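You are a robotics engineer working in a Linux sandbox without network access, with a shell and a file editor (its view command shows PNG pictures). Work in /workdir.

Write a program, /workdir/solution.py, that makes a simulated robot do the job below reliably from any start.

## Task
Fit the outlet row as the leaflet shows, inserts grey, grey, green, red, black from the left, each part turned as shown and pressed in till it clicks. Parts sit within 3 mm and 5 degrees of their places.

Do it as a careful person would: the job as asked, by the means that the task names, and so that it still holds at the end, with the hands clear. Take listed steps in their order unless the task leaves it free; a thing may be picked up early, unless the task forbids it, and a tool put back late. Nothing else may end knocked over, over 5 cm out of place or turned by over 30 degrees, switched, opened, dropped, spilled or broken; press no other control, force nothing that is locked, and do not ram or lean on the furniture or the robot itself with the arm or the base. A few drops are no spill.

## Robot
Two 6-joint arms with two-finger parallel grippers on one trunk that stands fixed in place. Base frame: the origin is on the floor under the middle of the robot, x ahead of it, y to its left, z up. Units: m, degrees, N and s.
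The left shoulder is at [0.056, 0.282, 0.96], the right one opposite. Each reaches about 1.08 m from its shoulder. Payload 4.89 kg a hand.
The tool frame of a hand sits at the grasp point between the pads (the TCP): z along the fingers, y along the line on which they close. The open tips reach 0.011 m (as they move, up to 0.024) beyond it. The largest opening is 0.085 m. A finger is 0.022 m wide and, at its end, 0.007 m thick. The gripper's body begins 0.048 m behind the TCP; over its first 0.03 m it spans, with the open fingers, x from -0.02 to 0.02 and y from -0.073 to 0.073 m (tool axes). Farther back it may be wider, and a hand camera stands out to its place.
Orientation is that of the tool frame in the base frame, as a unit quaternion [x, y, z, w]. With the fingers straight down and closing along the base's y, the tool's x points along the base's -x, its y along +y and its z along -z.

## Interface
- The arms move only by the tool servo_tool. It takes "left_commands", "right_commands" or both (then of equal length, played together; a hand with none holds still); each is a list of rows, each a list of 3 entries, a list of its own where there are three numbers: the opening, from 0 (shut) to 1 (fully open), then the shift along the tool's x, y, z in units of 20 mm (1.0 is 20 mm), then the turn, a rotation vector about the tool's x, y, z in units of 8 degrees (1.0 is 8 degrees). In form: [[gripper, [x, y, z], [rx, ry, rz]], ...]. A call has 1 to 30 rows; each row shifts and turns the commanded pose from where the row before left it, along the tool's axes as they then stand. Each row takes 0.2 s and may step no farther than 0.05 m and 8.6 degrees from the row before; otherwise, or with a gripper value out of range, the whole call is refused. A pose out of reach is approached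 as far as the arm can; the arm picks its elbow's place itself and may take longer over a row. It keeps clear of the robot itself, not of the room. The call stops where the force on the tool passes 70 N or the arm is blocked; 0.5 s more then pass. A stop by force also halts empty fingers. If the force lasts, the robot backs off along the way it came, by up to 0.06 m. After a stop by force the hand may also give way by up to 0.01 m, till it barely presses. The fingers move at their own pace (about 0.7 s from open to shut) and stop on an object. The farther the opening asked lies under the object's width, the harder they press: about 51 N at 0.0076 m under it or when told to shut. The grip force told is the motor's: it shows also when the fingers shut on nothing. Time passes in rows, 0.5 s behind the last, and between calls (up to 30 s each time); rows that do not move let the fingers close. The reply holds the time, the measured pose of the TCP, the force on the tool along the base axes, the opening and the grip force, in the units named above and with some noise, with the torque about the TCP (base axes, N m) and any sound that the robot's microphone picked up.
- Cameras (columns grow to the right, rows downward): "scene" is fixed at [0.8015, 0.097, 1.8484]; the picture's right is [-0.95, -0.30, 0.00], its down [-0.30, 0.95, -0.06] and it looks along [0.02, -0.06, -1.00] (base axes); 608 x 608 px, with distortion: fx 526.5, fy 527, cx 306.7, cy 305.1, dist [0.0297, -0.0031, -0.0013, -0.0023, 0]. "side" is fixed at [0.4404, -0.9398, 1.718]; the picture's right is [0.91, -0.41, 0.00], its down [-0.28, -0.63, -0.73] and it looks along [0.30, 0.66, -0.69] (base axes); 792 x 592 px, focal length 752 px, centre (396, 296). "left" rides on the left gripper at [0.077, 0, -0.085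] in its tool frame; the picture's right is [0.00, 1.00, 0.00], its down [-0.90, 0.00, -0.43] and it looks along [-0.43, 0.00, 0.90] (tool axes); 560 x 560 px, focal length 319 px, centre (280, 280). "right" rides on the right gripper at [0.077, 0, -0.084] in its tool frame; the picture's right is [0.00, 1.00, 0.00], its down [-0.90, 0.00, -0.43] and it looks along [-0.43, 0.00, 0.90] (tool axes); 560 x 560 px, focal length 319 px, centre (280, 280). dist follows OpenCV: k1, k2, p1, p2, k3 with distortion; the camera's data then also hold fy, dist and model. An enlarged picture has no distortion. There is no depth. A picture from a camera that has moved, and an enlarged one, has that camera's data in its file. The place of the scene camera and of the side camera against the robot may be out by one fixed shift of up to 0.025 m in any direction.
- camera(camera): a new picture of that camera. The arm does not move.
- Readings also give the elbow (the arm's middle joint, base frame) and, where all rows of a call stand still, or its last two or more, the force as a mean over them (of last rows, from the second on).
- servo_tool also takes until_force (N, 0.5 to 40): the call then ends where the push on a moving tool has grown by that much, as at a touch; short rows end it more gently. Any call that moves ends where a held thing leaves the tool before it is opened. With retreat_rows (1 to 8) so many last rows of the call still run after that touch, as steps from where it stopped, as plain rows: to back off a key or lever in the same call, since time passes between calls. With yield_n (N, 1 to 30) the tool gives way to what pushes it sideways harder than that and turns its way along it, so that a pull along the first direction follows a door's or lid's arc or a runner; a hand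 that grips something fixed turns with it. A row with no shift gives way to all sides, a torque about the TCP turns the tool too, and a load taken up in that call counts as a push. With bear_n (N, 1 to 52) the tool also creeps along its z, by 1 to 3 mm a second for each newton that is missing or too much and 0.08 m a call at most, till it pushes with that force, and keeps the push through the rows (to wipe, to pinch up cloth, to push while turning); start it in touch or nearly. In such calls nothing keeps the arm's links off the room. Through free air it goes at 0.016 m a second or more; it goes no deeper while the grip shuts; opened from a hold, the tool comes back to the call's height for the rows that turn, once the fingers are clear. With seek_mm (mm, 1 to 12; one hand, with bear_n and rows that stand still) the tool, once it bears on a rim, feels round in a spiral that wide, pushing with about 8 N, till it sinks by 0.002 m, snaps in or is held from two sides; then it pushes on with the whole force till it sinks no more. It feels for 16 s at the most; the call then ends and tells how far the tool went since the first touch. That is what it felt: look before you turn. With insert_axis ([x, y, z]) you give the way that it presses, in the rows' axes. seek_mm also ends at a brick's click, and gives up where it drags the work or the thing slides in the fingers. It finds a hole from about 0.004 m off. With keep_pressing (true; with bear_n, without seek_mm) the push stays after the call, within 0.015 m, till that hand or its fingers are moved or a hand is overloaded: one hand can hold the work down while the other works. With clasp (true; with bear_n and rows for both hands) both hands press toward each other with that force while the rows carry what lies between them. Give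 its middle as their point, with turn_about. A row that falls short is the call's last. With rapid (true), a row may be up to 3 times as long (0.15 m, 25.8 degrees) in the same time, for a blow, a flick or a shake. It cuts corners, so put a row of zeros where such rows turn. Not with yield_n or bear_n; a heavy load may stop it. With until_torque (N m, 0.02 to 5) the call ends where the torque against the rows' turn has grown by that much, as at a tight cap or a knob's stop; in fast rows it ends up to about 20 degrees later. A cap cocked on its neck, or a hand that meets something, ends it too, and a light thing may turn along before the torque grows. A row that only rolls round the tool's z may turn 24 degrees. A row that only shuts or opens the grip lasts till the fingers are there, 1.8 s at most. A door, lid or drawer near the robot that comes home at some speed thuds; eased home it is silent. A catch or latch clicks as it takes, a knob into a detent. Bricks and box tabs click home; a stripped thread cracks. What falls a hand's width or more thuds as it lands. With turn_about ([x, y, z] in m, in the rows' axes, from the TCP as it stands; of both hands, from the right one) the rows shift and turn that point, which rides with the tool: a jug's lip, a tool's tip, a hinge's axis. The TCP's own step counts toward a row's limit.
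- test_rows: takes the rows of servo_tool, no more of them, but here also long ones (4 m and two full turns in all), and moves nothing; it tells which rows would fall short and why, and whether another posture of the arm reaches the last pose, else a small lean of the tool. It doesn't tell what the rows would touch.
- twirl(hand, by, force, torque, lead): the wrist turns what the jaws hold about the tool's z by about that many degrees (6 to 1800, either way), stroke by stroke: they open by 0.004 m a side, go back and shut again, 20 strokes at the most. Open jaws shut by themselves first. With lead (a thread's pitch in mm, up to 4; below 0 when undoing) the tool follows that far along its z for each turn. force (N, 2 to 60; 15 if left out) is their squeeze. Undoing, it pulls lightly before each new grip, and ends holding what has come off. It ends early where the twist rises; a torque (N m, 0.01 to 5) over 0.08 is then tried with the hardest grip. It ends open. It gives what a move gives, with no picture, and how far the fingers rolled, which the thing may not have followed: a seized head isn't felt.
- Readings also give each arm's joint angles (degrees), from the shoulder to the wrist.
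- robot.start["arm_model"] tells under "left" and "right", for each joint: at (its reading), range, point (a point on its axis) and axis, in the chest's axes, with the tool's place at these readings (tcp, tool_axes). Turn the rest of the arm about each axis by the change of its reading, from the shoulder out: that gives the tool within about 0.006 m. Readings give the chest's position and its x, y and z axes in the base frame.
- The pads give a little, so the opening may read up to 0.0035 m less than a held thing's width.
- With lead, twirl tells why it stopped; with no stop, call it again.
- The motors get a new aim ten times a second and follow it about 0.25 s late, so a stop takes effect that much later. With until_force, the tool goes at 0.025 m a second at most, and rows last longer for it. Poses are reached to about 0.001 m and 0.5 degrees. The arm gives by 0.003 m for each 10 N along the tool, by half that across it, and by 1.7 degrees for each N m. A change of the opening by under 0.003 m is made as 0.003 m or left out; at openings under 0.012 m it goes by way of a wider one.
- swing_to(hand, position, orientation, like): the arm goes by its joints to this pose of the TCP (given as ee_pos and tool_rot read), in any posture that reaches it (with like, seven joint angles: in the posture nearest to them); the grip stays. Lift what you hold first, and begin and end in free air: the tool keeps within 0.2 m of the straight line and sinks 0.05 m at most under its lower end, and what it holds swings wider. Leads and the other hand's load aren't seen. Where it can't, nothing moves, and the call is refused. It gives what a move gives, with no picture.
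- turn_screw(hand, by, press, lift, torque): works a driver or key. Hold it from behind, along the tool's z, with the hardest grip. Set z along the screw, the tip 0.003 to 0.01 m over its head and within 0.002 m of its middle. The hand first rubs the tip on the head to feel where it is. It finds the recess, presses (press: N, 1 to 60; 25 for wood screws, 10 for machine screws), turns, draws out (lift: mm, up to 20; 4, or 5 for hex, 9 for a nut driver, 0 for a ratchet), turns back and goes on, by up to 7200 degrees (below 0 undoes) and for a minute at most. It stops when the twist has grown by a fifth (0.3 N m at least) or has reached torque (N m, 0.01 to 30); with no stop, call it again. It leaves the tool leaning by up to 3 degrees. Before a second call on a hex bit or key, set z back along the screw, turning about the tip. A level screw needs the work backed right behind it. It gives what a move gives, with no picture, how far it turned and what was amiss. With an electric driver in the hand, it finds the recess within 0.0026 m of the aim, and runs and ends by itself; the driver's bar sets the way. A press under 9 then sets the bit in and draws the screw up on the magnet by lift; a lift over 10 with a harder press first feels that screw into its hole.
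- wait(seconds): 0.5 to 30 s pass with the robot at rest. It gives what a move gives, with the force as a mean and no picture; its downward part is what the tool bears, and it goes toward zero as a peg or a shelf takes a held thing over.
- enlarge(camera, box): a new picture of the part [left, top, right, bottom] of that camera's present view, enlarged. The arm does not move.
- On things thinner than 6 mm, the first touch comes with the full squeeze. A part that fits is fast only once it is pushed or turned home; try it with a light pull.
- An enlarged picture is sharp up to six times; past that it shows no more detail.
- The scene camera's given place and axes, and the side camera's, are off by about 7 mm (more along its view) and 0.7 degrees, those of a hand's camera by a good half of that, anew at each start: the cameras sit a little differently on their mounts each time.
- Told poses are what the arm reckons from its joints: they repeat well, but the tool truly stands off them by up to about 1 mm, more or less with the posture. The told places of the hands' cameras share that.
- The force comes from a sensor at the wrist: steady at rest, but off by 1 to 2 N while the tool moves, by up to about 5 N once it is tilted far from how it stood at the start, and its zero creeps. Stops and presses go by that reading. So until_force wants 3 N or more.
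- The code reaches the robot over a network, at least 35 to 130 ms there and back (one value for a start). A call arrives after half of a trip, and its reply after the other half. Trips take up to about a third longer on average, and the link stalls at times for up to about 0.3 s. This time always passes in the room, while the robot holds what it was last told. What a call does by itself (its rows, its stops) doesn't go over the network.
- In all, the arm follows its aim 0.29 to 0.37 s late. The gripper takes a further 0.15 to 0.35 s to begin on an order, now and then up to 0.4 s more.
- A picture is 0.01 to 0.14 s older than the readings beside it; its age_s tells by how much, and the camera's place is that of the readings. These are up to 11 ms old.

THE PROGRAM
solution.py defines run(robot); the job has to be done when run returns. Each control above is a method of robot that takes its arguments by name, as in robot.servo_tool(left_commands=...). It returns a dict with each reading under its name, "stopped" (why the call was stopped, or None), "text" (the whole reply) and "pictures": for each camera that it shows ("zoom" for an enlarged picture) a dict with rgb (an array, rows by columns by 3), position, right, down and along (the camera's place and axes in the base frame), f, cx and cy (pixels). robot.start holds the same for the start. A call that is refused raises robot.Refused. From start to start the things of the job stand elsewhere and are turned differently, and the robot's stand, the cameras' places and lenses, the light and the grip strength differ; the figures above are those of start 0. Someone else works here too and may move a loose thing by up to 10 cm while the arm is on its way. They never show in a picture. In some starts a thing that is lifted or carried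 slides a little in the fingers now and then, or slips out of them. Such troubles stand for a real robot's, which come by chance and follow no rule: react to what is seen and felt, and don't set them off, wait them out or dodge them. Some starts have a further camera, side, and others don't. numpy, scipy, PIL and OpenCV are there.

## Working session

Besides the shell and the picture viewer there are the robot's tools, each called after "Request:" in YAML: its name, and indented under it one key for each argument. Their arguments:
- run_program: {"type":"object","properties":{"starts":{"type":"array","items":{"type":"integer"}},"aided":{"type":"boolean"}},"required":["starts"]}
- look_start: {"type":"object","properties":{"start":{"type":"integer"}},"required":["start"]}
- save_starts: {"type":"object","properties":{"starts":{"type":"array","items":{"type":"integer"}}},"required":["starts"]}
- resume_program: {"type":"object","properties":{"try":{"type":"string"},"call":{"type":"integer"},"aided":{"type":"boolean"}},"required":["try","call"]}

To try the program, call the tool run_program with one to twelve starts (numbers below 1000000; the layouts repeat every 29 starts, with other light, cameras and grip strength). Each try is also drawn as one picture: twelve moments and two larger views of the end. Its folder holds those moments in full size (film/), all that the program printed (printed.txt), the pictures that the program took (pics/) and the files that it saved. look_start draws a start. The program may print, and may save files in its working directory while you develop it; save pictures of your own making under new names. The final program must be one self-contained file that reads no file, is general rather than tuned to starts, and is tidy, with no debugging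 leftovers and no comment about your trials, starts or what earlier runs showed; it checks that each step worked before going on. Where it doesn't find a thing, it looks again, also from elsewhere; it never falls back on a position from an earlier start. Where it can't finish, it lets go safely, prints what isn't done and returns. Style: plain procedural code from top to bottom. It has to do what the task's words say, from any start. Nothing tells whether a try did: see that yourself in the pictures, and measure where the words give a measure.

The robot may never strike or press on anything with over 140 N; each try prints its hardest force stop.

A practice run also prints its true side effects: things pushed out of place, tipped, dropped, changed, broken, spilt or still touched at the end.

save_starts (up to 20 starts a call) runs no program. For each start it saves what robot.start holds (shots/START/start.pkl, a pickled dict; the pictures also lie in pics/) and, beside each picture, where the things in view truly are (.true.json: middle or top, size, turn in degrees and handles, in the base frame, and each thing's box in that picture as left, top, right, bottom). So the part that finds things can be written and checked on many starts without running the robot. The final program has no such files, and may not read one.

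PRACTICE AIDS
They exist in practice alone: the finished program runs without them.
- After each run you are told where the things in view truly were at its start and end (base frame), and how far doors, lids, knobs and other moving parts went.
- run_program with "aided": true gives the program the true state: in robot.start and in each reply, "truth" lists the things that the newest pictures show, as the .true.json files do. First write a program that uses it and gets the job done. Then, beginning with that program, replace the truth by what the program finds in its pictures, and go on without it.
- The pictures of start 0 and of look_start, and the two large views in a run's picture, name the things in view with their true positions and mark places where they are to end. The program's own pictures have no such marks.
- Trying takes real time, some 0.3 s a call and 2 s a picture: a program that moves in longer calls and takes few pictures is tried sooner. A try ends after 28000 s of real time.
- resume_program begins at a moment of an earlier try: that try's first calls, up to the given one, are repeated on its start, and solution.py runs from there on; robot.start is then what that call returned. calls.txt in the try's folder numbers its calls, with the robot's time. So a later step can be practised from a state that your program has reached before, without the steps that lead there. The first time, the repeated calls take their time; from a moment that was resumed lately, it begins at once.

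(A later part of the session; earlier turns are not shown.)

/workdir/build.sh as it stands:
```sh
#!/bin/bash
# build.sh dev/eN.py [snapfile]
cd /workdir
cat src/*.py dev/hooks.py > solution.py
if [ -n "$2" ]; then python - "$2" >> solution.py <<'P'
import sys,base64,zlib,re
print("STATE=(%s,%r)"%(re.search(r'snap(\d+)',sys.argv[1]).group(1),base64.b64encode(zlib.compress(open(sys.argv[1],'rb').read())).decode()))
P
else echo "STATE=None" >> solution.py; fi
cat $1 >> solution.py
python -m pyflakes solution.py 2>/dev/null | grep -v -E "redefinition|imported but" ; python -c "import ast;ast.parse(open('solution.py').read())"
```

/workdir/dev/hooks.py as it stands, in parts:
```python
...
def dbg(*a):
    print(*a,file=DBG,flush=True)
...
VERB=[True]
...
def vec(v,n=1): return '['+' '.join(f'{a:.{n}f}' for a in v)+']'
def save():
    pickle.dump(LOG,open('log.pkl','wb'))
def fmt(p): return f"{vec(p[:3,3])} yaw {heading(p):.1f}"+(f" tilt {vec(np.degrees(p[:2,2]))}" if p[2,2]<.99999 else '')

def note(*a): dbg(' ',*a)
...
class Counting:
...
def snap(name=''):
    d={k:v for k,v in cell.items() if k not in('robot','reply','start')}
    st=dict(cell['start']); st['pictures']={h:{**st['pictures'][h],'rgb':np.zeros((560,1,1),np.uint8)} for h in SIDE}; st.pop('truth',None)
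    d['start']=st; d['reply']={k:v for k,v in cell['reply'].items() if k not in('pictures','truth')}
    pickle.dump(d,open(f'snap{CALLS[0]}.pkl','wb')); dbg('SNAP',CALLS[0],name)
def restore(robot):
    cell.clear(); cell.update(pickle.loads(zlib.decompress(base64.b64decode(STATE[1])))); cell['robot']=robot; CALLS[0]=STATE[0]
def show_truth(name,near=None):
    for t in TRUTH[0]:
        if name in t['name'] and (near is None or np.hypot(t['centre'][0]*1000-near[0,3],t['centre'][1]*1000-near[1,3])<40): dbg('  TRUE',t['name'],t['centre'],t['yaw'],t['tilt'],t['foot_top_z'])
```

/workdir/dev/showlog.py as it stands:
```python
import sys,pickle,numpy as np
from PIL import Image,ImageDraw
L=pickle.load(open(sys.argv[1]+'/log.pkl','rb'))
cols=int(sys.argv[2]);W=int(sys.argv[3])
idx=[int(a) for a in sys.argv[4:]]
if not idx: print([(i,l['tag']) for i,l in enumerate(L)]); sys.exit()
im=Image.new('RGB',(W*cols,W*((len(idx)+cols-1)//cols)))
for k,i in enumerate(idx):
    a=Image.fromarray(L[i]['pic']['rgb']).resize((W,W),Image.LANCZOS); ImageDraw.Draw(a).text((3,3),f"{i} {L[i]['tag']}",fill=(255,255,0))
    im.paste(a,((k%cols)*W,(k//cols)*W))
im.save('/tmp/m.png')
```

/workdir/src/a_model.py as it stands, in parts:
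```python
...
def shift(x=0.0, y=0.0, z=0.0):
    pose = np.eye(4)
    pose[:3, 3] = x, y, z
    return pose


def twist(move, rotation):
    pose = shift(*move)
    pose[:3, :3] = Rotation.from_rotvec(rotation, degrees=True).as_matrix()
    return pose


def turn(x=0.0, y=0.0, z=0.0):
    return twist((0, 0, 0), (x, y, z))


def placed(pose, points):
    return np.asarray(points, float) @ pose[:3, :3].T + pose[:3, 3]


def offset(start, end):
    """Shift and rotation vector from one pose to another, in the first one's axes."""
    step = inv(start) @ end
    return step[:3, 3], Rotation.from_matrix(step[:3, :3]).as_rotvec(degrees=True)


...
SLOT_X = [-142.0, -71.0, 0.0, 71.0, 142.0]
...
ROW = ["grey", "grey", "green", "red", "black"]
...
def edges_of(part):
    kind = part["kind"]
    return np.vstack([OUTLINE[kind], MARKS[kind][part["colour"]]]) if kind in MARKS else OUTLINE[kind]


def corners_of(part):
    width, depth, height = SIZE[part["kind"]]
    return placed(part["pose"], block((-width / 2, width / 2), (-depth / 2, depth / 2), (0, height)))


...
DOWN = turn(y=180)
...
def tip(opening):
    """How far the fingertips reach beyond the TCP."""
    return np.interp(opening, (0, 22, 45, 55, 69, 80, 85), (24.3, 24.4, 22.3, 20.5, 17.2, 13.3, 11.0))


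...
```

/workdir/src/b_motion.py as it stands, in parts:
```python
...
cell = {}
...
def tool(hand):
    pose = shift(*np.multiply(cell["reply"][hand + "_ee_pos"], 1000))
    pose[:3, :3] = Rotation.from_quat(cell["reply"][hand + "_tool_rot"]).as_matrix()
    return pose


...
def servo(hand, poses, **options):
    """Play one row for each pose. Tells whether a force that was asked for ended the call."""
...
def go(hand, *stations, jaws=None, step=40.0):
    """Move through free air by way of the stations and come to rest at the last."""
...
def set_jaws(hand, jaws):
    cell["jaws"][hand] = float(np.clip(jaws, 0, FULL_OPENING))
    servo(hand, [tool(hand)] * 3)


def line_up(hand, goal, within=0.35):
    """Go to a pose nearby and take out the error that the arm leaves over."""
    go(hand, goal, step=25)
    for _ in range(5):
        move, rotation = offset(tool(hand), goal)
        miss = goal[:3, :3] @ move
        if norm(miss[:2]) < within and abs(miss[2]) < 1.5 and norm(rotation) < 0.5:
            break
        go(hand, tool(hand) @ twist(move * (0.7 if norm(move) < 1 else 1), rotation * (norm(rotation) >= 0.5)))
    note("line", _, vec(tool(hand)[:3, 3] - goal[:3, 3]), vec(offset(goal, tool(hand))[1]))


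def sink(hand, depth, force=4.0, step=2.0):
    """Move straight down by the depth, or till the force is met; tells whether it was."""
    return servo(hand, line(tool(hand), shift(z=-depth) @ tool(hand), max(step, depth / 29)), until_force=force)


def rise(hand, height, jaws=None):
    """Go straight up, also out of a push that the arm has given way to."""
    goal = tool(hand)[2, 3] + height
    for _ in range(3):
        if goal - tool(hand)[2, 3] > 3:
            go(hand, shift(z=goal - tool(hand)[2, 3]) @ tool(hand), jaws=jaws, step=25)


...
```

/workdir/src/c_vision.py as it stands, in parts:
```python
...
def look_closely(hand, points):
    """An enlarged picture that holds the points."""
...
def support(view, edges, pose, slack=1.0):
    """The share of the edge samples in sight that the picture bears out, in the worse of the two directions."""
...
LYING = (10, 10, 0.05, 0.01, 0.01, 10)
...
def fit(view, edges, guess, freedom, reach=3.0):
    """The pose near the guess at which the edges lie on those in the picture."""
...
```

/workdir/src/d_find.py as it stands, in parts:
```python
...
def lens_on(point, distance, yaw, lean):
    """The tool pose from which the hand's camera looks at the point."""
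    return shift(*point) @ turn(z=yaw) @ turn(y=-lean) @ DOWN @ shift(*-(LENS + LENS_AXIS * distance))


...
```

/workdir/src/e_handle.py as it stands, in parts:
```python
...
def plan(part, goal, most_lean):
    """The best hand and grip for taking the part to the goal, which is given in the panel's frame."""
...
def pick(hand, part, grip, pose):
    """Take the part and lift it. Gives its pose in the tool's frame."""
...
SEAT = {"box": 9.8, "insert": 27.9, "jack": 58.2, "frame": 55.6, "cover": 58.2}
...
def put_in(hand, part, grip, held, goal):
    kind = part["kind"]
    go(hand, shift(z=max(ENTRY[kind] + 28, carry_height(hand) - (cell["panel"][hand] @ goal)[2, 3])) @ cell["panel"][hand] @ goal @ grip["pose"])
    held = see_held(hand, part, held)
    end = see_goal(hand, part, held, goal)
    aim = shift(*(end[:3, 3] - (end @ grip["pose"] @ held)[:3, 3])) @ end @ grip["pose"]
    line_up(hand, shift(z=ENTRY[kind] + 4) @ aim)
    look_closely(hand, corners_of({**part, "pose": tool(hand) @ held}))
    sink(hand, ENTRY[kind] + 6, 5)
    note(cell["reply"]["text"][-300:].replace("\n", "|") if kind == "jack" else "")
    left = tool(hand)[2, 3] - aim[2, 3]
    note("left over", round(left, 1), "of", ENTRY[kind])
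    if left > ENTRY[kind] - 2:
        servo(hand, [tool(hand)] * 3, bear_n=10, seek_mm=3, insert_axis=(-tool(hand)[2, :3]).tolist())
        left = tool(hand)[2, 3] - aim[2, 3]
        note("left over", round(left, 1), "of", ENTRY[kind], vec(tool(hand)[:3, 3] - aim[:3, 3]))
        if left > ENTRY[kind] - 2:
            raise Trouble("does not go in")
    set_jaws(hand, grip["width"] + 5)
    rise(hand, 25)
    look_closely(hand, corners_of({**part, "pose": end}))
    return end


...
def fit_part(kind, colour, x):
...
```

View /tmp/m.png

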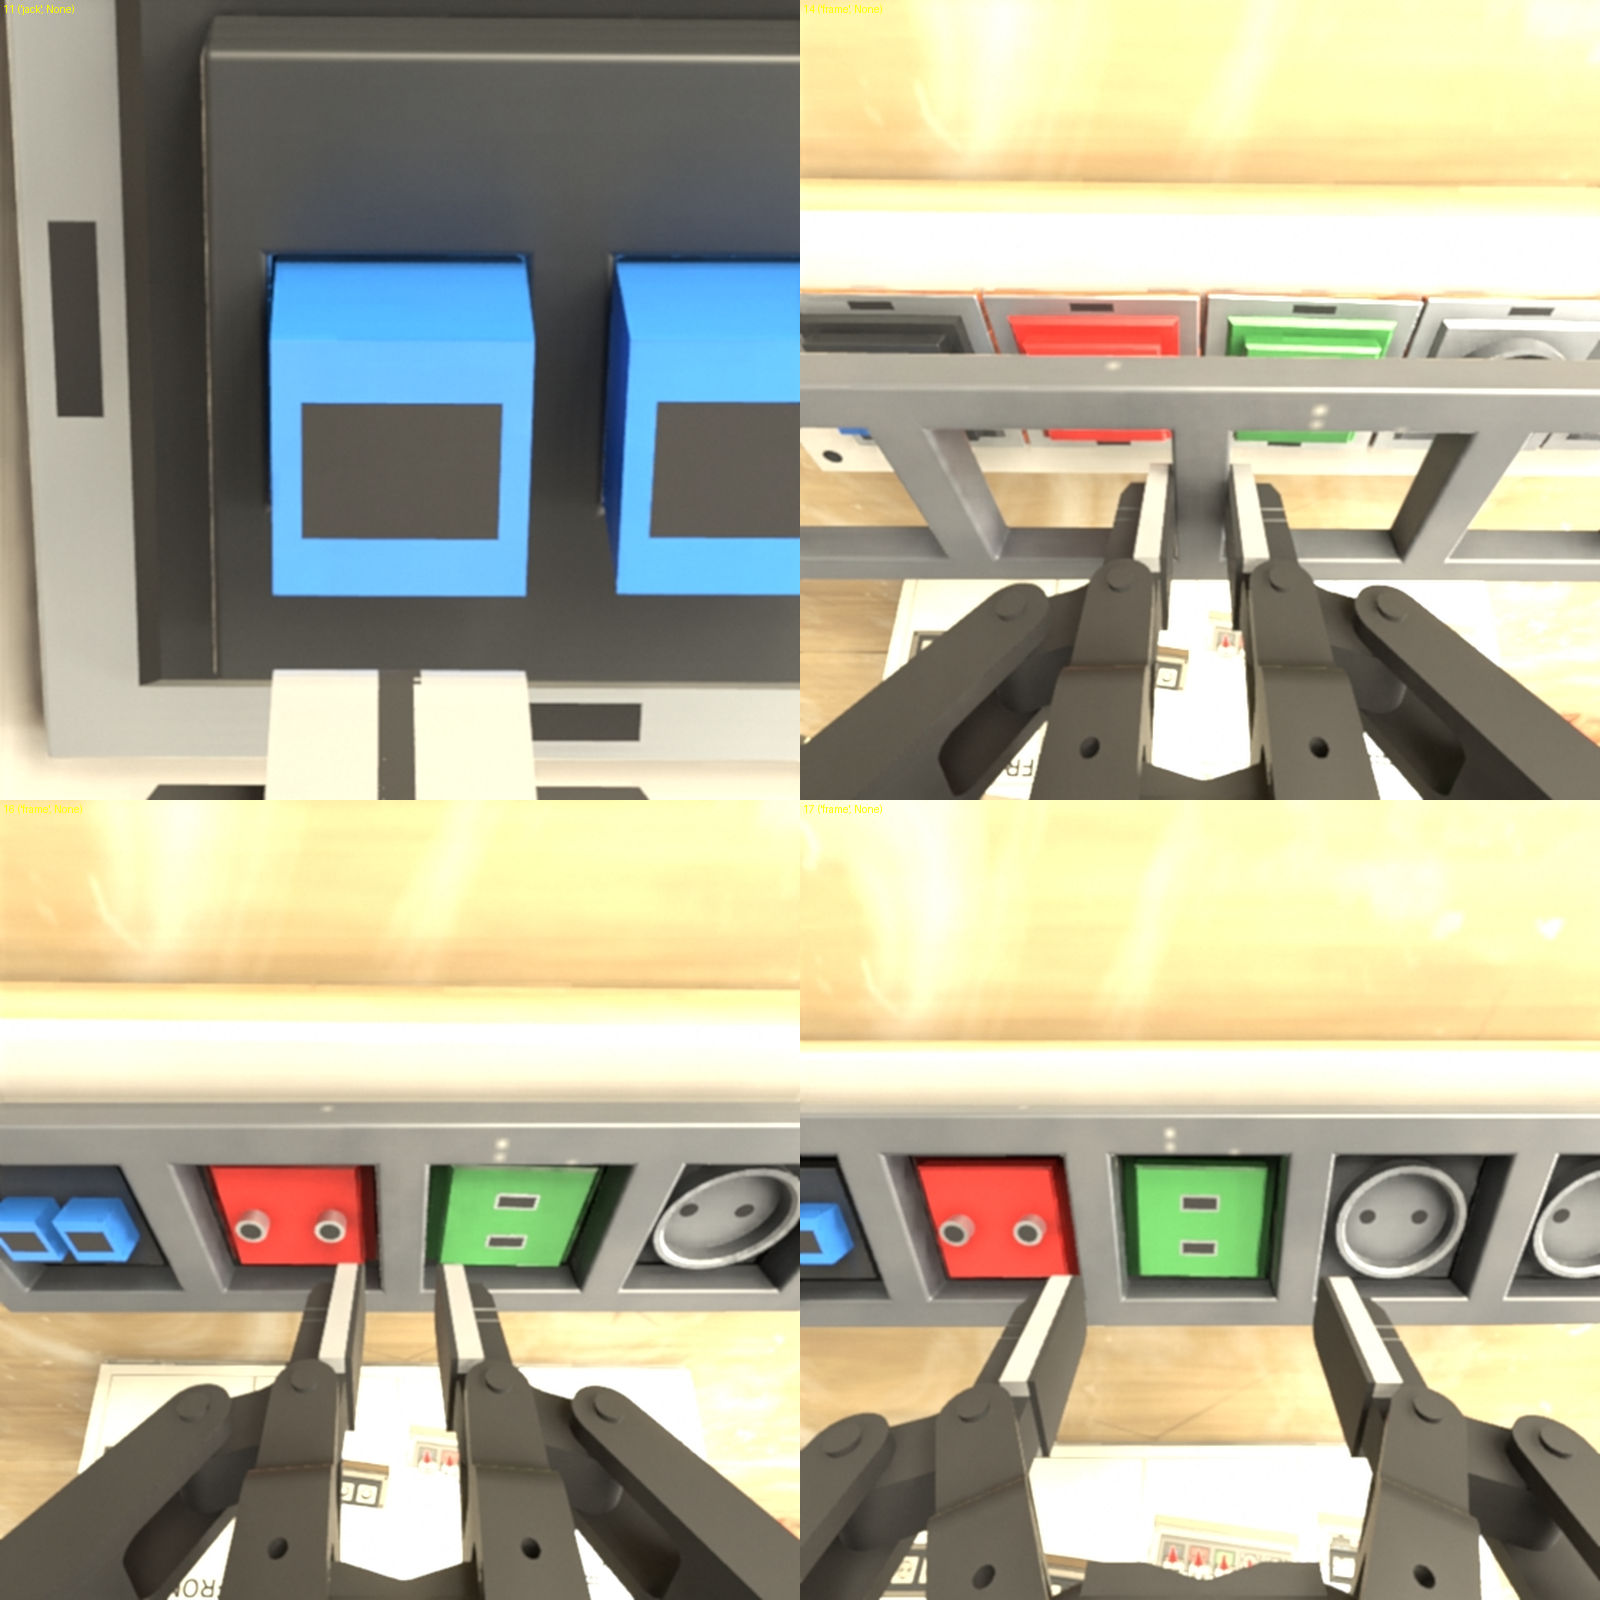

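```bash
cd /workdir && cat > dev/e11.py <<'P'
def probe(h,x,y,force=None):
    top=cell['panel'][h]@shift(x,y,SEAT['frame']+12.4)@turn(z=90)@DOWN@shift(z=-tip(0))
    go(h,shift(z=14)@tool(h),shift(z=12)@top,jaws=0) if tool(h)[2,3]<top[2,3]+10 else go(h,shift(z=12)@top,jaws=0)
    line_up(h,shift(z=7)@top,0.8)
    sink(h,10,4,1); hs=[tool(h)[2,3]-top[2,3]]
    for f in force or ():
        servo(h,[tool(h)]*4,bear_n=f); hs.append(tool(h)[2,3]-top[2,3])
    if force:
        rise(h,6); sink(h,12,4,1); hs.append(tool(h)[2,3]-top[2,3])
    dbg('probe',x,y,vec(hs)); rise(h,12)
def run(robot):
    robot=Counting(robot); VERB[0]=False
    restore(robot)
    try:
        goal=shift(0,0,SEAT['frame']); part=[p for p in cell['loose'] if p['kind']=='frame'][0]
        h='right'
        for x,c in zip(SLOT_X,ROW):
            nom=cell['panel'][h]@shift(x,0,SEAT['insert'])
            go(h,lens_on(placed(nom,(0,0,28)),150,0,10),jaws=85)
            v=look_closely(h,corners_of(dict(kind='insert',pose=nom)))
            e=edges_of(dict(kind='insert',colour=c))
            p=fit(v,e,nom,LYING,2.5); dbg(c,vec(np.r_[offset(nom,p)],2),support(v,e,p))
        hand,grip,pose=plan(part,goal,30); h=hand
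        held=pick(h,part,grip,pose); end=put_in(h,part,grip,held,goal); snap('frame laid')
        for x,y in ((-177,0),(-35.5,0),(35.5,0),(177,0)): probe(h,x,y)
        probe(h,35.5,0,(15,25,35,45,52))
        probe(h,-35.5,0,(15,25,35,45,52))
        probe(h,-106.5,0,(25,52))
        probe(h,106.5,0,(25,52))
        for x,y in ((-177,0),(-35.5,0),(35.5,0),(177,0)): probe(h,x,y)
        show_truth('frame');show_truth('insert')
    finally: save()
P
sed -i 's/^    note("line", _.*$//' src/b_motion.py; ./build.sh dev/e11.py runs/016_start1/snap401.pkl
```

```text
(no output)
```

Request:
resume_program:
  try: "016_start1"
  call: 401
  aided: true

```text
start 1: the program ran to its end; ended at 730 s after 126 calls; force stops 0; side effects: none; picture: runs/022_start1/film.png
truly, at the start (base frame, m): flush box middle [0.925, 0.272, 0.762], turned -86.0 degrees; flush box middle [0.678, 0.101, 0.762], turned -95.0 degrees; flush box middle [0.701, 0.003, 0.762], turned -97.0 degrees; flush box middle [0.688, -0.114, 0.762], turned -96.0 degrees; flush box middle [0.948, -0.258, 0.762], turned -70.0 degrees; power insert middle [0.723, 0.255, 0.758], turned -27.0 degrees; power insert middle [0.863, 0.371, 0.758], turned -98.0 degrees; charger insert middle [0.825, 0.28, 0.758], turned -94.0 degrees; aerial insert middle [0.966, 0.4, 0.761], turned 27.0 degrees; data insert middle [0.707, 0.422, 0.758], turned -87.0 degrees; network jack middle [0.671, -0.185, 0.748], turned -104.0 degrees; network jack middle [0.732, -0.22, 0.748], turned -108.0 degrees; five-way frame middle [0.939, -0.009, 0.746], turned -88.0 degrees; power cover middle [0.696, -0.416, 0.747], turned -83.0 degrees; power cover middle [0.82, -0.248, 0.747], turned -14.0 degrees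; charger cover middle [0.722, -0.282, 0.747], turned -87.0 degrees
truly, at the end (base frame, m): flush box middle [0.82, 0.142, 0.772], turned -90.0 degrees; flush box middle [0.82, 0.071, 0.772], turned -90.0 degrees; flush box middle [0.82, -0.071, 0.772], turned -90.0 degrees; flush box middle [0.82, -0.142, 0.772], turned -90.0 degrees; power insert middle [0.82, 0.142, 0.786], turned -91.0 degrees; power insert middle [0.82, 0.071, 0.786], turned -91.0 degrees; charger insert middle [0.82, 0.0, 0.786], turned -92.0 degrees; aerial insert middle [0.82, -0.071, 0.789], turned -90.0 degrees; data insert middle [0.82, -0.142, 0.786], turned -90.0 degrees; network jack middle [0.82, -0.153, 0.807], turned -90.0 degrees; network jack middle [0.82, -0.132, 0.807], turned -90.0 degrees; five-way frame middle [0.82, 0.0, 0.804], turned -90.0 degrees; power cover middle [0.696, -0.416, 0.747], turned -83.0 degrees; power cover middle [0.82, -0.248, 0.747], turned -14.0 degrees; charger cover middle [0.722, -0.282, 0.747], turned -87.0 degrees; aerial cover middle [0.925, -0.407, 0.747], turned -102.0 degrees
```

```bash
cd /workdir && cut -c1-220 runs/022*/dbg.txt
```

```text
grey [0.42 -0.57 -0.00 0.00 0.00 -1.43] 0.5520833333333334
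grey [-0.15 -0.60 -0.07 0.00 0.00 -0.46] 0.625
green [0.04 -0.49 0.11 0.00 0.00 -1.48] 0.71875
red [0.12 -0.45 0.03 0.00 0.00 0.12] 0.7083333333333334
black [0.13 0.07 -0.03 -0.00 -0.00 -0.13] 0.6770833333333334
  inspect right frame None [938.7 -8.6 739.4] yaw -88.2 [0.89] []
  gripped 14.4 19.6 [-1.1 0.7 0.9]
  held [-0.47 -0.68 -0.12] 0.66 free [-0.4 -0.9 0.1 -2.0 0.1 0.0] 0.65
  goal [-0.34 -1.09 0.24] 0.61 level [-0.34 -1.22 0.32] 0.62
  
  left over 1.6 of 14.0
SNAP 431 frame laid
   432 602s r [818.2 121.6 846.0] e [-3.0 -55.0 2.1] [0.1 -4.2 0.1] F [-0.2 -0.3 -0.1] w 0.0 40 right hand out of reach, approached as far as the arm can: row 5 (row 5: joint 3 at its end (1 is at the shoulder); short by
   433 602s r [817.3 123.1 846.3] e [-3.9 -53.5 7.4] [0.1 -4.2 0.1] F [0.1 -0.2 0.0] w 0.0 41 right hand out of reach, approached as far as the arm can: row 1 (row 1: joint 3 at its end (1 is at the shoulder); short by 0
   434 603s r [816.5 123.5 845.2] e [-4.7 -53.1 6.3] [0.5 -3.8 0.1] F [0.2 -0.3 -0.3] w 0.0 41 right hand out of reach, approached as far as the arm can: row 1 (row 1: joint 3 at its end (1 is at the shoulder); short by 
   435 604s r [815.6 125.6 845.0] e [-5.6 -51.0 6.1] [0.5 -3.9 0.1] F [0.3 -0.6 -0.2] w 0.0 41 right hand out of reach, approached as far as the arm can: row 1 (row 1: joint 3 at its end (1 is at the shoulder); short by 
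   436 605s r [815.4 126.9 844.8] e [-5.8 -49.7 5.9] [0.5 -4.0 0.1] F [0.1 -0.4 -0.3] w 0.0 41 right hand out of reach, approached as far as the arm can: row 1 (row 1: joint 3 at its end (1 is at the shoulder); short by 
   437 606s r [814.0 128.8 843.9] e [-7.2 -47.8 5.0] [0.5 -3.9 0.1] F [-0.1 0.0 0.3] w 0.0 41 right hand out of reach, approached as far as the arm can: row 1 (row 1: joint 3 at its end (1 is at the shoulder); short by 0
   438 607s r [813.5 129.7 843.7] e [-7.7 -46.9 4.8] [0.6 -4.0 0.1] F [0.3 -0.2 0.3] w 0.0 41 right hand out of reach, approached as far as the arm can: row 1 (row 1: joint 3 at its end (1 is at the shoulder); short by 0
probe -177 0 [2.2]
probe -35.5 0 [2.1]
probe 35.5 0 [1.9]
probe 177 0 [2.0]
probe 35.5 0 [2.2 2.0 1.9 1.8 1.7 1.7 2.1]
probe -35.5 0 [2.1 1.9 1.8 1.8 1.7 1.7 2.1]
   481 669s r [819.7 94.8 844.3] e [-1.2 -11.3 0.4] [0.5 -0.2 0.0] F [0.9 0.3 0.4] w 0.0 41 right hand out of reach, approached as far as the arm can: row 2 (row 2: joint 3 at its end (1 is at the shoulder); short by 0.0
   482 670s r [818.4 99.6 840.6] e [-2.5 -6.5 1.7] [0.5 -0.2 0.0] F [0.3 0.1 0.0] w 0.0 41 right hand out of reach, approached as far as the arm can: row 1 (row 1: joint 3 at its end (1 is at the shoulder); short by 0.00
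   483 671s r [817.5 100.1 839.7] e [-3.4 -6.0 0.8] [0.5 -0.2 0.0] F [0.5 0.0 0.1] w 0.0 41 right hand out of reach, approached as far as the arm can: row 1 (row 1: joint 3 at its end (1 is at the shoulder); short by 0.0
   484 672s r [818.0 100.9 839.3] e [-2.9 -5.2 0.4] [0.5 -0.3 0.0] F [0.1 -0.1 0.0] w 0.0 42 right hand out of reach, approached as far as the arm can: row 1 (row 1: joint 3 at its end (1 is at the shoulder); short by 0.
   485 673s r [817.6 101.7 839.2] e [-3.3 -4.4 0.3] [0.1 -0.6 0.0] F [0.1 0.1 0.2] w 0.0 41 right hand out of reach, approached as far as the arm can: row 1 (row 1: joint 3 at its end (1 is at the shoulder); short by 0.0
   486 674s r [817.7 101.7 839.0] e [-3.2 -4.4 0.1] [0.1 -0.6 0.0] F [0.1 0.2 0.1] w 0.0 41 right hand out of reach, approached as far as the arm can: row 1 (row 1: joint 3 at its end (1 is at the shoulder); short by 0.0
   487 675s r [817.8 102.9 839.2] e [-3.1 -3.2 0.3] [0.2 -0.7 0.0] F [0.2 0.0 0.2] w 0.0 41 right hand out of reach, approached as far as the arm can: row 1 (row 1: joint 3 at its end (1 is at the shoulder); short by 0.0
probe -106.5 0 [2.1 1.6 1.3 1.8]
probe 106.5 0 [2.0 1.2 1.1 1.9]
   507 703s r [819.1 95.0 844.6] e [-2.1 -81.6 0.7] [-0.1 -0.3 -0.1] F [0.2 -0.1 0.5] w 0.0 42 right hand out of reach, approached as far as the arm can: row 6 (row 6: joint 3 at its end (1 is at the shoulder); short by 
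   508 704s r [818.3 97.9 843.6] e [-2.9 -78.7 4.7] [-0.0 -0.3 -0.1] F [0.1 -0.3 -0.1] w 0.0 41 right hand out of reach, approached as far as the arm can: row 1 (row 1: joint 3 at its end (1 is at the shoulder); short by
   509 705s r [817.8 100.7 843.6] e [-3.4 -75.9 4.7] [0.3 -0.2 0.0] F [0.5 -0.7 -0.2] w 0.0 41 right hand out of reach, approached as far as the arm can: row 1 (row 1: joint 3 at its end (1 is at the shoulder); short by 
   510 706s r [816.9 103.9 844.1] e [-4.3 -72.7 5.2] [0.5 -0.7 -0.1] F [0.2 0.3 0.2] w 0.0 41 right hand out of reach, approached as far as the arm can: row 1 (row 1: joint 3 at its end (1 is at the shoulder); short by 0
   511 707s r [816.0 105.8 842.4] e [-5.2 -70.8 3.5] [0.5 -0.7 -0.1] F [0.4 -0.1 0.3] w 0.0 41 right hand out of reach, approached as far as the arm can: row 1 (row 1: joint 3 at its end (1 is at the shoulder); short by 
   512 708s r [815.3 108.2 842.6] e [-5.9 -68.4 3.7] [0.5 -0.8 -0.1] F [0.3 0.1 -0.1] w 0.0 41 right hand out of reach, approached as far as the arm can: row 1 (row 1: joint 3 at its end (1 is at the shoulder); short by 
   513 708s r [814.6 110.7 842.4] e [-6.6 -65.9 3.5] [0.6 -1.0 -0.1] F [0.6 -0.1 0.2] w 0.0 41 right hand out of reach, approached as far as the arm can: row 1 (row 1: joint 3 at its end (1 is at the shoulder); short by 
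probe -177 0 [2.2]
probe -35.5 0 [1.9]
probe 35.5 0 [1.9]
probe 177 0 [2.0]
  TRUE five-way frame [0.82, 0.0, 0.804] -90.0 0 [0.797, 0.81]
  TRUE power insert [0.82, 0.142, 0.786] -91.0 0 [0.768, 0.805]
  TRUE power insert [0.82, 0.071, 0.786] -91.0 0 [0.768, 0.805]
  TRUE charger insert [0.82, 0.0, 0.786] -92.0 0 [0.768, 0.805]
  TRUE aerial insert [0.82, -0.071, 0.789] -90.0 0 [0.768, 0.81]
  TRUE data insert [0.82, -0.142, 0.786] -90.0 0 [0.768, 0.805]
```

```bash
cd /workdir && cat > dev/e12.py <<'P'
def meas(h,i):
    x,c=SLOT_X[i],ROW[i]
    nom=cell['panel'][h]@shift(x,0,SEAT['insert'])
    go(h,lens_on(placed(nom,(0,0,28)),150,0,10),jaws=85)
    v=look_closely(h,corners_of(dict(kind='insert',pose=nom)))
    e=edges_of(dict(kind='insert',colour=c))
    p=fit(v,e,nom,LYING,2.5); dbg(c,vec(np.r_[offset(nom,p)],2),support(v,e,p))
def run(robot):
    robot=Counting(robot); VERB[0]=False
    restore(robot)
    try:
        h='right'
        for i in (2,0):
            nom=cell['panel'][h]@shift(SLOT_X[i],0,SEAT['insert'])
            meas(h,i)
            top=nom@shift(z=31.2)@turn(z=90)@DOWN@shift(z=-tip(45))
            go(h,shift(z=20)@top,jaws=54); line_up(h,shift(z=10)@top); VERB[0]=True
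            sink(h,10,4,1); set_jaws(h,30); dbg(vec(cell['reply'][h+'_torque'],2))
            for a in (1,1,1):
                go(h,tool(h)@turn(z=-a)); dbg(vec(cell['reply'][h+'_torque'],2),fmt(tool(h)@DOWN))
            show_truth('insert',nom)
            for a in (1,1,1):
                go(h,tool(h)@turn(z=a)); dbg(vec(cell['reply'][h+'_torque'],2),fmt(tool(h)@DOWN))
            set_jaws(h,54); VERB[0]=False; rise(h,30)
            meas(h,i); show_truth('insert',nom)
        # side views of the inserts
        for i,yaw in ((2,0),(4,-60),(0,0)):
            nom=cell['panel'][h]@shift(SLOT_X[i],0,SEAT['insert'])
            go(h,lens_on(placed(nom,(0,0,28)),170,yaw,-25),jaws=85)
            look_closely(h,corners_of(dict(kind='insert',pose=nom)))
    finally: save()
P
./build.sh dev/e12.py runs/016_start1/snap401.pkl
```

```text
(no output)
```

Request:
resume_program:
  try: "016_start1"
  call: 401
  aided: true

```text
start 1: the program ran to its end; ended at 625 s after 48 calls; force stops 0; side effects: none; picture: runs/023_start1/film.png
truly, at the start (base frame, m): flush box middle [0.925, 0.272, 0.762], turned -86.0 degrees; flush box middle [0.678, 0.101, 0.762], turned -95.0 degrees; flush box middle [0.701, 0.003, 0.762], turned -97.0 degrees; flush box middle [0.688, -0.114, 0.762], turned -96.0 degrees; flush box middle [0.948, -0.258, 0.762], turned -70.0 degrees; power insert middle [0.723, 0.255, 0.758], turned -27.0 degrees; power insert middle [0.863, 0.371, 0.758], turned -98.0 degrees; charger insert middle [0.825, 0.28, 0.758], turned -94.0 degrees; aerial insert middle [0.966, 0.4, 0.761], turned 27.0 degrees; data insert middle [0.707, 0.422, 0.758], turned -87.0 degrees; network jack middle [0.671, -0.185, 0.748], turned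 -104.0 degrees; network jack middle [0.732, -0.22, 0.748], turned -108.0 degrees; five-way frame middle [0.939, -0.009, 0.746], turned -88.0 degrees; power cover middle [0.696, -0.416, 0.747], turned -83.0 degrees; power cover middle [0.82, -0.248, 0.747], turned -14.0 degrees; charger cover middle [0.722, -0.282, 0.747], turned -87.0 degrees
truly, at the end (base frame, m): flush box middle [0.82, 0.142, 0.772], turned -90.0 degrees; flush box middle [0.82, 0.071, 0.772], turned -90.0 degrees; flush box middle [0.82, 0.0, 0.772], turned -90.0 degrees; flush box middle [0.82, -0.071, 0.772], turned -90.0 degrees; flush box middle [0.82, -0.142, 0.772], turned -90.0 degrees; power insert middle [0.82, 0.142, 0.786], turned -91.0 degrees; power insert middle [0.82, 0.071, 0.786], turned -91.0 degrees; charger insert middle [0.82, 0.0, 0.786], turned -92.0 degrees; aerial insert middle [0.82, -0.071, 0.789], turned -90.0 degrees; data insert middle [0.82, -0.142, 0.786], turned -90.0 degrees; network jack middle [0.82, -0.153, 0.807], turned -90.0 degrees; network jack middle [0.82, -0.132, 0.807], turned -90.0 degrees; five-way frame middle [0.939, -0.009, 0.746], turned -88.0 degrees; power cover middle [0.696, -0.416, 0.747], turned -83.0 degrees; power cover middle [0.82, -0.248, 0.747], turned -14.0 degrees; charger cover middle [0.722, -0.282, 0.747], turned -87.0 degrees
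```

```bash
cd /workdir && cut -c1-200 runs/023*/dbg.txt; python dev/showlog.py runs/023_start1 2 800 1 4 5 6
```

```text
green [0.10 -0.21 0.09 0.00 0.00 -1.47] 0.53125
   411 581s r [820.4 0.3 820.4] F [-0.1 0.2 0.4] w 54.4 0 ('until_force', 4)
   412 583s r [820.6 -0.2 820.7] e [0.2 -0.5 0.3] [-0.1 0.0 -0.0] F [-0.2 -2.0 1.5] w 44.5 51
[-0.14 0.03 -0.03]
   413 584s r [820.6 -0.2 820.7] e [0.0 0.0 0.0] [-0.0 -0.0 -1.0] F [0.3 0.3 0.5] w 44.5 51
[-0.07 0.04 -0.46] [820.6 -0.2 820.7] yaw -0.2
   414 585s r [820.6 -0.3 820.7] e [-0.0 -0.1 0.0] [-0.0 -0.0 -1.0] F [0.0 0.9 0.5] w 44.5 51
[-0.06 0.03 -1.15] [820.6 -0.3 820.7] yaw -0.2
   415 586s r [820.6 -0.3 820.7] e [-0.0 0.0 -0.0] [-0.0 -0.0 -1.0] F [-1.6 1.2 1.0] w 44.5 51
[-0.27 -0.17 -1.76] [820.6 -0.3 820.7] yaw -0.2
  TRUE charger insert [0.82, 0.0, 0.786] -91.0 0 [0.768, 0.805]
   416 587s r [820.6 -0.2 820.7] e [0.0 0.1 -0.0] [-0.1 0.0 1.0] F [0.9 0.3 0.5] w 44.5 51
[-0.07 0.03 -1.16] [820.6 -0.2 820.7] yaw -0.2 tilt [0.0 0.3]
   417 588s r [820.6 -0.3 820.6] e [0.0 -0.1 -0.1] [0.2 0.3 1.0] F [-1.3 4.7 0.5] w 44.5 50
[0.23 0.14 -0.31] [820.6 -0.3 820.6] yaw -0.2 tilt [0.3 0.1]
   418 589s r [820.6 -0.3 820.4] e [0.0 -0.0 -0.2] [0.0 0.0 0.9] F [1.9 -3.3 0.5] w 44.5 50
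[1.08 0.46 -0.99] [820.6 -0.3 820.4] yaw -0.3 tilt [0.3 0.1]
   419 592s r [820.6 -0.3 820.3] e [-0.0 -0.0 -0.1] [-0.0 -0.0 -0.2] F [0.3 0.3 0.3] w 54.1 0
green [0.11 -0.15 0.08 0.00 0.00 -1.47] 0.6979166666666666
  TRUE charger insert [0.82, 0.0, 0.786] -92.0 0 [0.768, 0.805]
grey [0.24 -0.40 -0.04 -0.00 -0.00 -1.39] 0.6979166666666666
   425 598s r [823.0 140.5 845.3] e [1.9 -1.1 4.3] [-0.1 -8.7 0.1] F [0.0 -0.3 -0.3] w 54.1 0 right hand out of reach, approached as far as the arm can: row 1 (row 1: joint 3 at its end (1 is at the s
   426 598s r [821.6 140.3 843.7] e [0.5 -1.3 12.7] [0.2 -8.3 0.0] F [-0.2 -0.1 0.3] w 54.1 0 right hand out of reach, approached as far as the arm can: row 1 (row 1: joint 3 at its end (1 is at the s
   427 599s r [821.1 139.5 843.0] e [0.0 -2.1 12.0] [0.2 -7.6 0.0] F [-0.1 0.0 0.3] w 54.1 0 right hand out of reach, approached as far as the arm can: row 1 (row 1: joint 3 at its end (1 is at the sh
   428 600s r [819.8 139.1 842.4] e [-1.3 -2.5 11.4] [0.3 -7.2 0.5] F [0.5 -0.2 -0.4] w 54.1 0 right hand out of reach, approached as far as the arm can: row 1 (row 1: joint 3 at its end (1 is at the 
   429 601s r [819.2 138.3 841.4] e [-1.9 -3.3 10.4] [0.3 -7.2 0.5] F [-0.4 -0.2 -0.3] w 54.1 0 right hand out of reach, approached as far as the arm can: row 1 (row 1: joint 3 at its end (1 is at the
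   430 602s r [818.8 137.9 840.2] e [-2.3 -3.7 9.2] [0.3 -6.7 0.5] F [0.2 0.3 -0.1] w 54.1 0 right hand out of reach, approached as far as the arm can: row 1 (row 1: joint 3 at its end (1 is at the sh
   431 603s r [818.3 137.8 840.2] e [-2.8 -3.8 9.2] [0.6 -6.2 0.5] F [0.1 -0.3 0.1] w 54.1 0 right hand out of reach, approached as far as the arm can: row 1 (row 1: joint 3 at its end (1 is at the sh
   432 606s r [818.3 137.8 829.6] F [0.1 0.4 0.2] w 54.1 0 ('until_force', 4)
   433 608s r [818.3 137.8 829.4] e [0.0 0.0 -0.2] [0.0 -0.0 -0.0] F [0.0 0.4 0.5] w 30.1 0
[-0.05 0.00 0.02]
   434 608s r [818.4 137.8 829.4] e [0.1 -0.0 0.0] [0.1 0.1 -0.5] F [-0.3 0.0 0.0] w 30.1 0
[0.00 -0.03 0.01] [818.4 137.8 829.4] yaw 0.7 tilt [-6.1 -0.6]
   435 610s r [818.4 137.9 829.1] e [-0.0 0.1 -0.3] [-0.2 -0.3 0.4] F [-0.1 0.1 0.3] w 30.1 0
[-0.01 0.01 0.02] [818.4 137.9 829.1] yaw 2.1 tilt [-6.4 -0.5]
   436 611s r [818.4 137.9 829.1] e [-0.0 -0.0 0.0] [0.2 0.0 0.0] F [-0.4 0.0 0.4] w 30.1 0
[0.02 -0.04 0.00] [818.4 137.9 829.1] yaw 3.1 tilt [-6.4 -0.6]
  TRUE power insert [0.82, 0.142, 0.786] -91.0 0 [0.768, 0.805]
   437 612s r [818.4 138.0 829.2] e [-0.0 0.1 0.1] [-0.2 -0.0 -0.0] F [-0.5 0.2 0.2] w 30.1 0
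[-0.01 -0.05 0.00] [818.4 138.0 829.2] yaw 2.1 tilt [-6.4 -0.5]
   438 613s r [818.3 138.1 829.2] e [-0.1 0.1 -0.0] [-0.1 -0.0 0.1] F [-0.2 -0.1 0.0] w 30.1 0
[0.03 0.00 0.01] [818.3 138.1 829.2] yaw 1.1 tilt [-6.4 -0.4]
   439 614s r [818.3 138.1 829.2] e [0.0 0.0 0.0] [-0.0 -0.0 -0.2] F [-0.2 0.0 -0.3] w 30.1 0
[0.02 -0.02 0.01] [818.3 138.1 829.2] yaw -0.0 tilt [-6.4 -0.3]
   440 616s r [818.3 138.1 829.2] e [0.0 0.0 0.0] [0.0 0.0 -0.0] F [-0.3 -0.1 -0.3] w 54.1 0
grey [0.23 -1.01 -0.03 -0.00 0.00 -1.38] 0.6145833333333334
  TRUE power insert [0.82, 0.142, 0.786] -91.0 0 [0.768, 0.805]
   444 620s r [826.2 131.9 847.7] e [-26.8 132.3 -8.2] [0.2 -32.9 -0.1] F [0.1 0.0 0.2] w 84.8 0 right hand out of reach, approached as far as the arm can: row 1 (row 1: joint 3 at its end (1 is at th
   448 625s r [841.0 -60.8 855.4] e [-12.6 -202.4 -0.5] [-0.0 0.1 -38.9] F [0.4 -0.2 0.1] w 84.8 0 right hand out of reach, approached as far as the arm can: row 3 (row 3: joint 3 at its end (1 is at 
```

View /tmp/m.png

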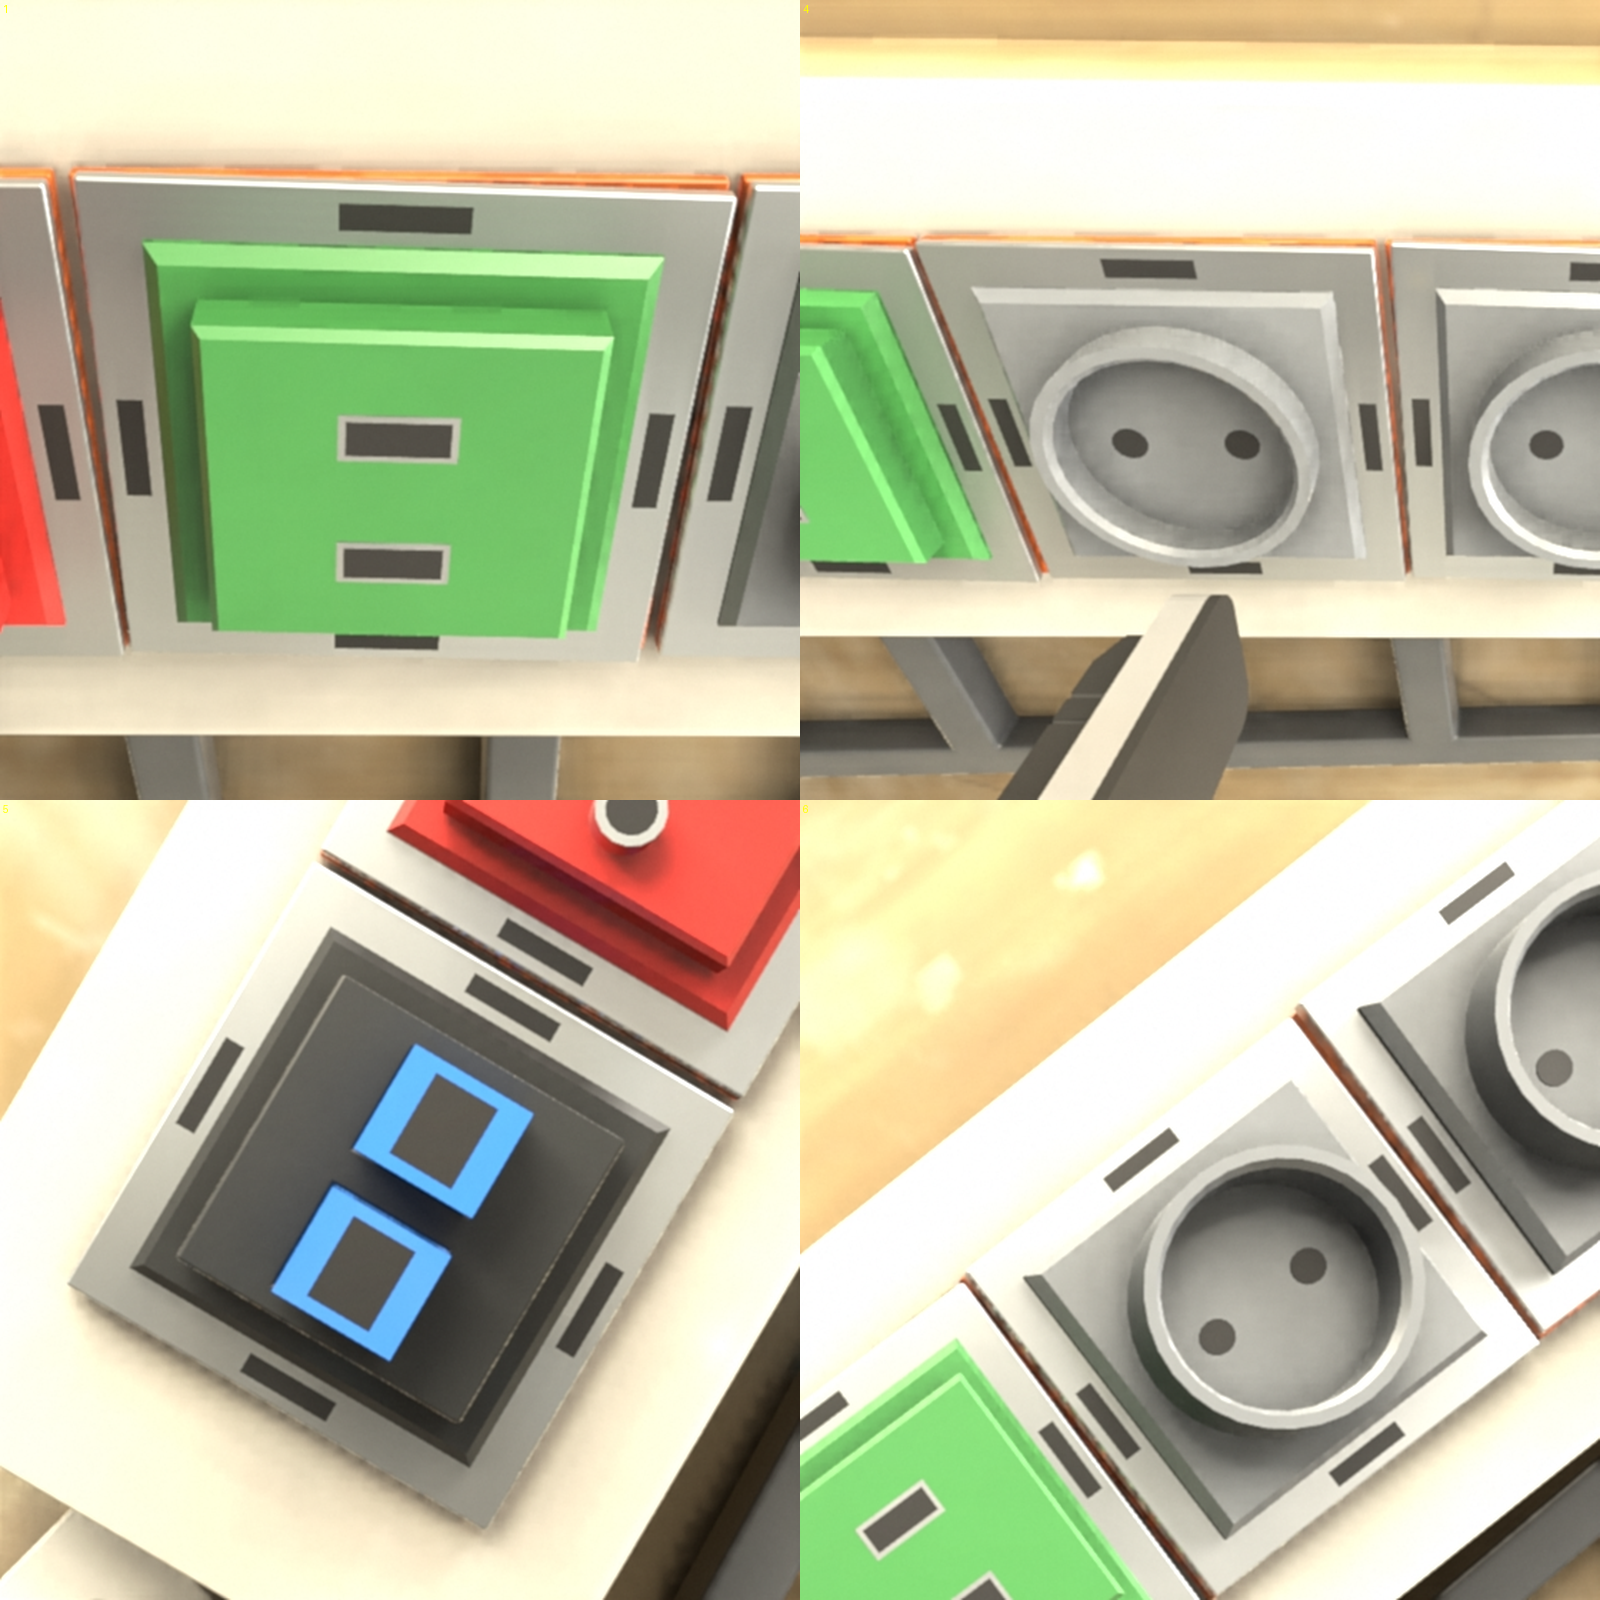

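```bash
cd /workdir && python - <<'P'
import re
s=open('src/e_handle.py').read()
s=s.replace('''    aim = shift(*(end[:3, 3] - (end @ grip["pose"] @ held)[:3, 3])) @ end @ grip["pose"]
''','''    if kind in ("insert", "box"):
        end[:3, :3] = cell["panel"][hand][:3, :3]
    aim = end @ inv(held)
''')
s=s.replace('''    look_closely(hand, corners_of({**part, "pose": end}))
    return end
''','''    view = look_closely(hand, corners_of({**part, "pose": end}))
    lies = fit(view, edges_of(part), shift(z=1.3) @ end, LYING, 2.5)
    note("lies", vec(np.r_[offset(cell["panel"][hand] @ goal, lies)], 2), support(view, edges_of(part), lies))
    return end
''')
s=s.replace('''    look_closely(hand, corners_of({**part, "pose": end}))
    return cell''','''    view = look_closely(hand, corners_of({**part, "pose": end}))
    lies = fit(view, edges_of(part), end, LYING, 2.5)
    note("sits", vec(np.r_[offset(cell["panel"][hand] @ goal, lies)], 2), support(view, edges_of(part), lies))
    return cell''')
open('src/e_handle.py','w').write(s)
s=open('src/b_motion.py').read()
s=s.replace('''        if norm(miss[:2]) < within and abs(miss[2]) < 1.5 and norm(rotation) < 0.5:
            break
        go(hand, tool(hand) @ twist(move * (0.7 if norm(move) < 1 else 1), rotation * (norm(rotation) >= 0.5)))
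''','''        if norm(miss[:2]) < within and abs(miss[2]) < 1.5 and norm(rotation) < 0.6 and abs(rotation[2]) < 0.7 * within:
            break
        go(hand, tool(hand) @ twist(move * (0.7 if norm(move) < 1 else 1), rotation))
    note("line", _, vec(tool(hand)[:3, 3] - goal[:3, 3]), vec(offset(goal, tool(hand))[1])) if within < 0.5 else 0
''')
open('src/b_motion.py','w').write(s)
P
cat > dev/e13.py <<'P'
def run(robot):
    robot=Counting(robot); VERB[0]=False
    try:
        restore(robot)
        cell['to do']=[s for s in cell['to do'] if s[0] in('insert','frame')]
        while cell['to do']:
            step=cell['to do'][0]; snap(str(step)); TAG[0]=str(step[:2])
            fit_part(*step); show_truth(step[0],cell['fitted'][-1]['pose'])
            cell['to do'].pop(0)
    except Trouble as t:
        dbg('TROUBLE',t)
    finally:
        save()
P
./build.sh dev/e13.py runs/014_start1/snap207.pkl
```

```text
(no output)
```

Request:
resume_program:
  try: "014_start1"
  call: 207
  aided: true

```text
start 1: the program ran to its end; ended at 546 s after 185 calls; force stops 0; side effects: none; picture: runs/024_start1/film.png
truly, at the start (base frame, m): flush box middle [0.925, 0.272, 0.762], turned -86.0 degrees; flush box middle [0.678, 0.101, 0.762], turned -95.0 degrees; flush box middle [0.701, 0.003, 0.762], turned -97.0 degrees; flush box middle [0.688, -0.114, 0.762], turned -96.0 degrees; flush box middle [0.948, -0.258, 0.762], turned -70.0 degrees; power insert middle [0.723, 0.255, 0.758], turned -27.0 degrees; power insert middle [0.863, 0.371, 0.758], turned -98.0 degrees; charger insert middle [0.825, 0.28, 0.758], turned -94.0 degrees; aerial insert middle [0.966, 0.4, 0.761], turned 27.0 degrees; data insert middle [0.707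, 0.422, 0.758], turned -87.0 degrees; network jack middle [0.671, -0.185, 0.748], turned -104.0 degrees; network jack middle [0.732, -0.22, 0.748], turned -108.0 degrees; five-way frame middle [0.939, -0.009, 0.746], turned -88.0 degrees; power cover middle [0.696, -0.416, 0.747], turned -83.0 degrees; power cover middle [0.82, -0.248, 0.747], turned -14.0 degrees; charger cover middle [0.722, -0.282, 0.747], turned -87.0 degrees
truly, at the end (base frame, m): flush box middle [0.82, 0.142, 0.772], turned -90.0 degrees; flush box middle [0.82, 0.071, 0.772], turned -90.0 degrees; flush box middle [0.82, -0.071, 0.772], turned -90.0 degrees; flush box middle [0.82, -0.142, 0.772], turned -90.0 degrees; power insert middle [0.82, 0.142, 0.786], turned -90.0 degrees; power insert middle [0.82, 0.071, 0.786], turned -90.0 degrees; charger insert middle [0.82, 0.0, 0.786], turned -91.0 degrees; aerial insert middle [0.82, -0.071, 0.789], turned -90.0 degrees; data insert middle [0.82, -0.142, 0.786], turned -91.0 degrees; network jack middle [0.671, -0.185, 0.748], turned -104.0 degrees; network jack middle [0.732, -0.22, 0.748], turned -108.0 degrees; five-way frame middle [0.82, 0.0, 0.803], turned -90.0 degrees; power cover middle [0.696, -0.416, 0.747], turned -83.0 degrees; power cover middle [0.82, -0.248, 0.747], turned -14.0 degrees; charger cover middle [0.722, -0.282, 0.747], turned -87.0 degrees; aerial cover middle [0.925, -0.407, 0.747], turned -102.0 degrees
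```

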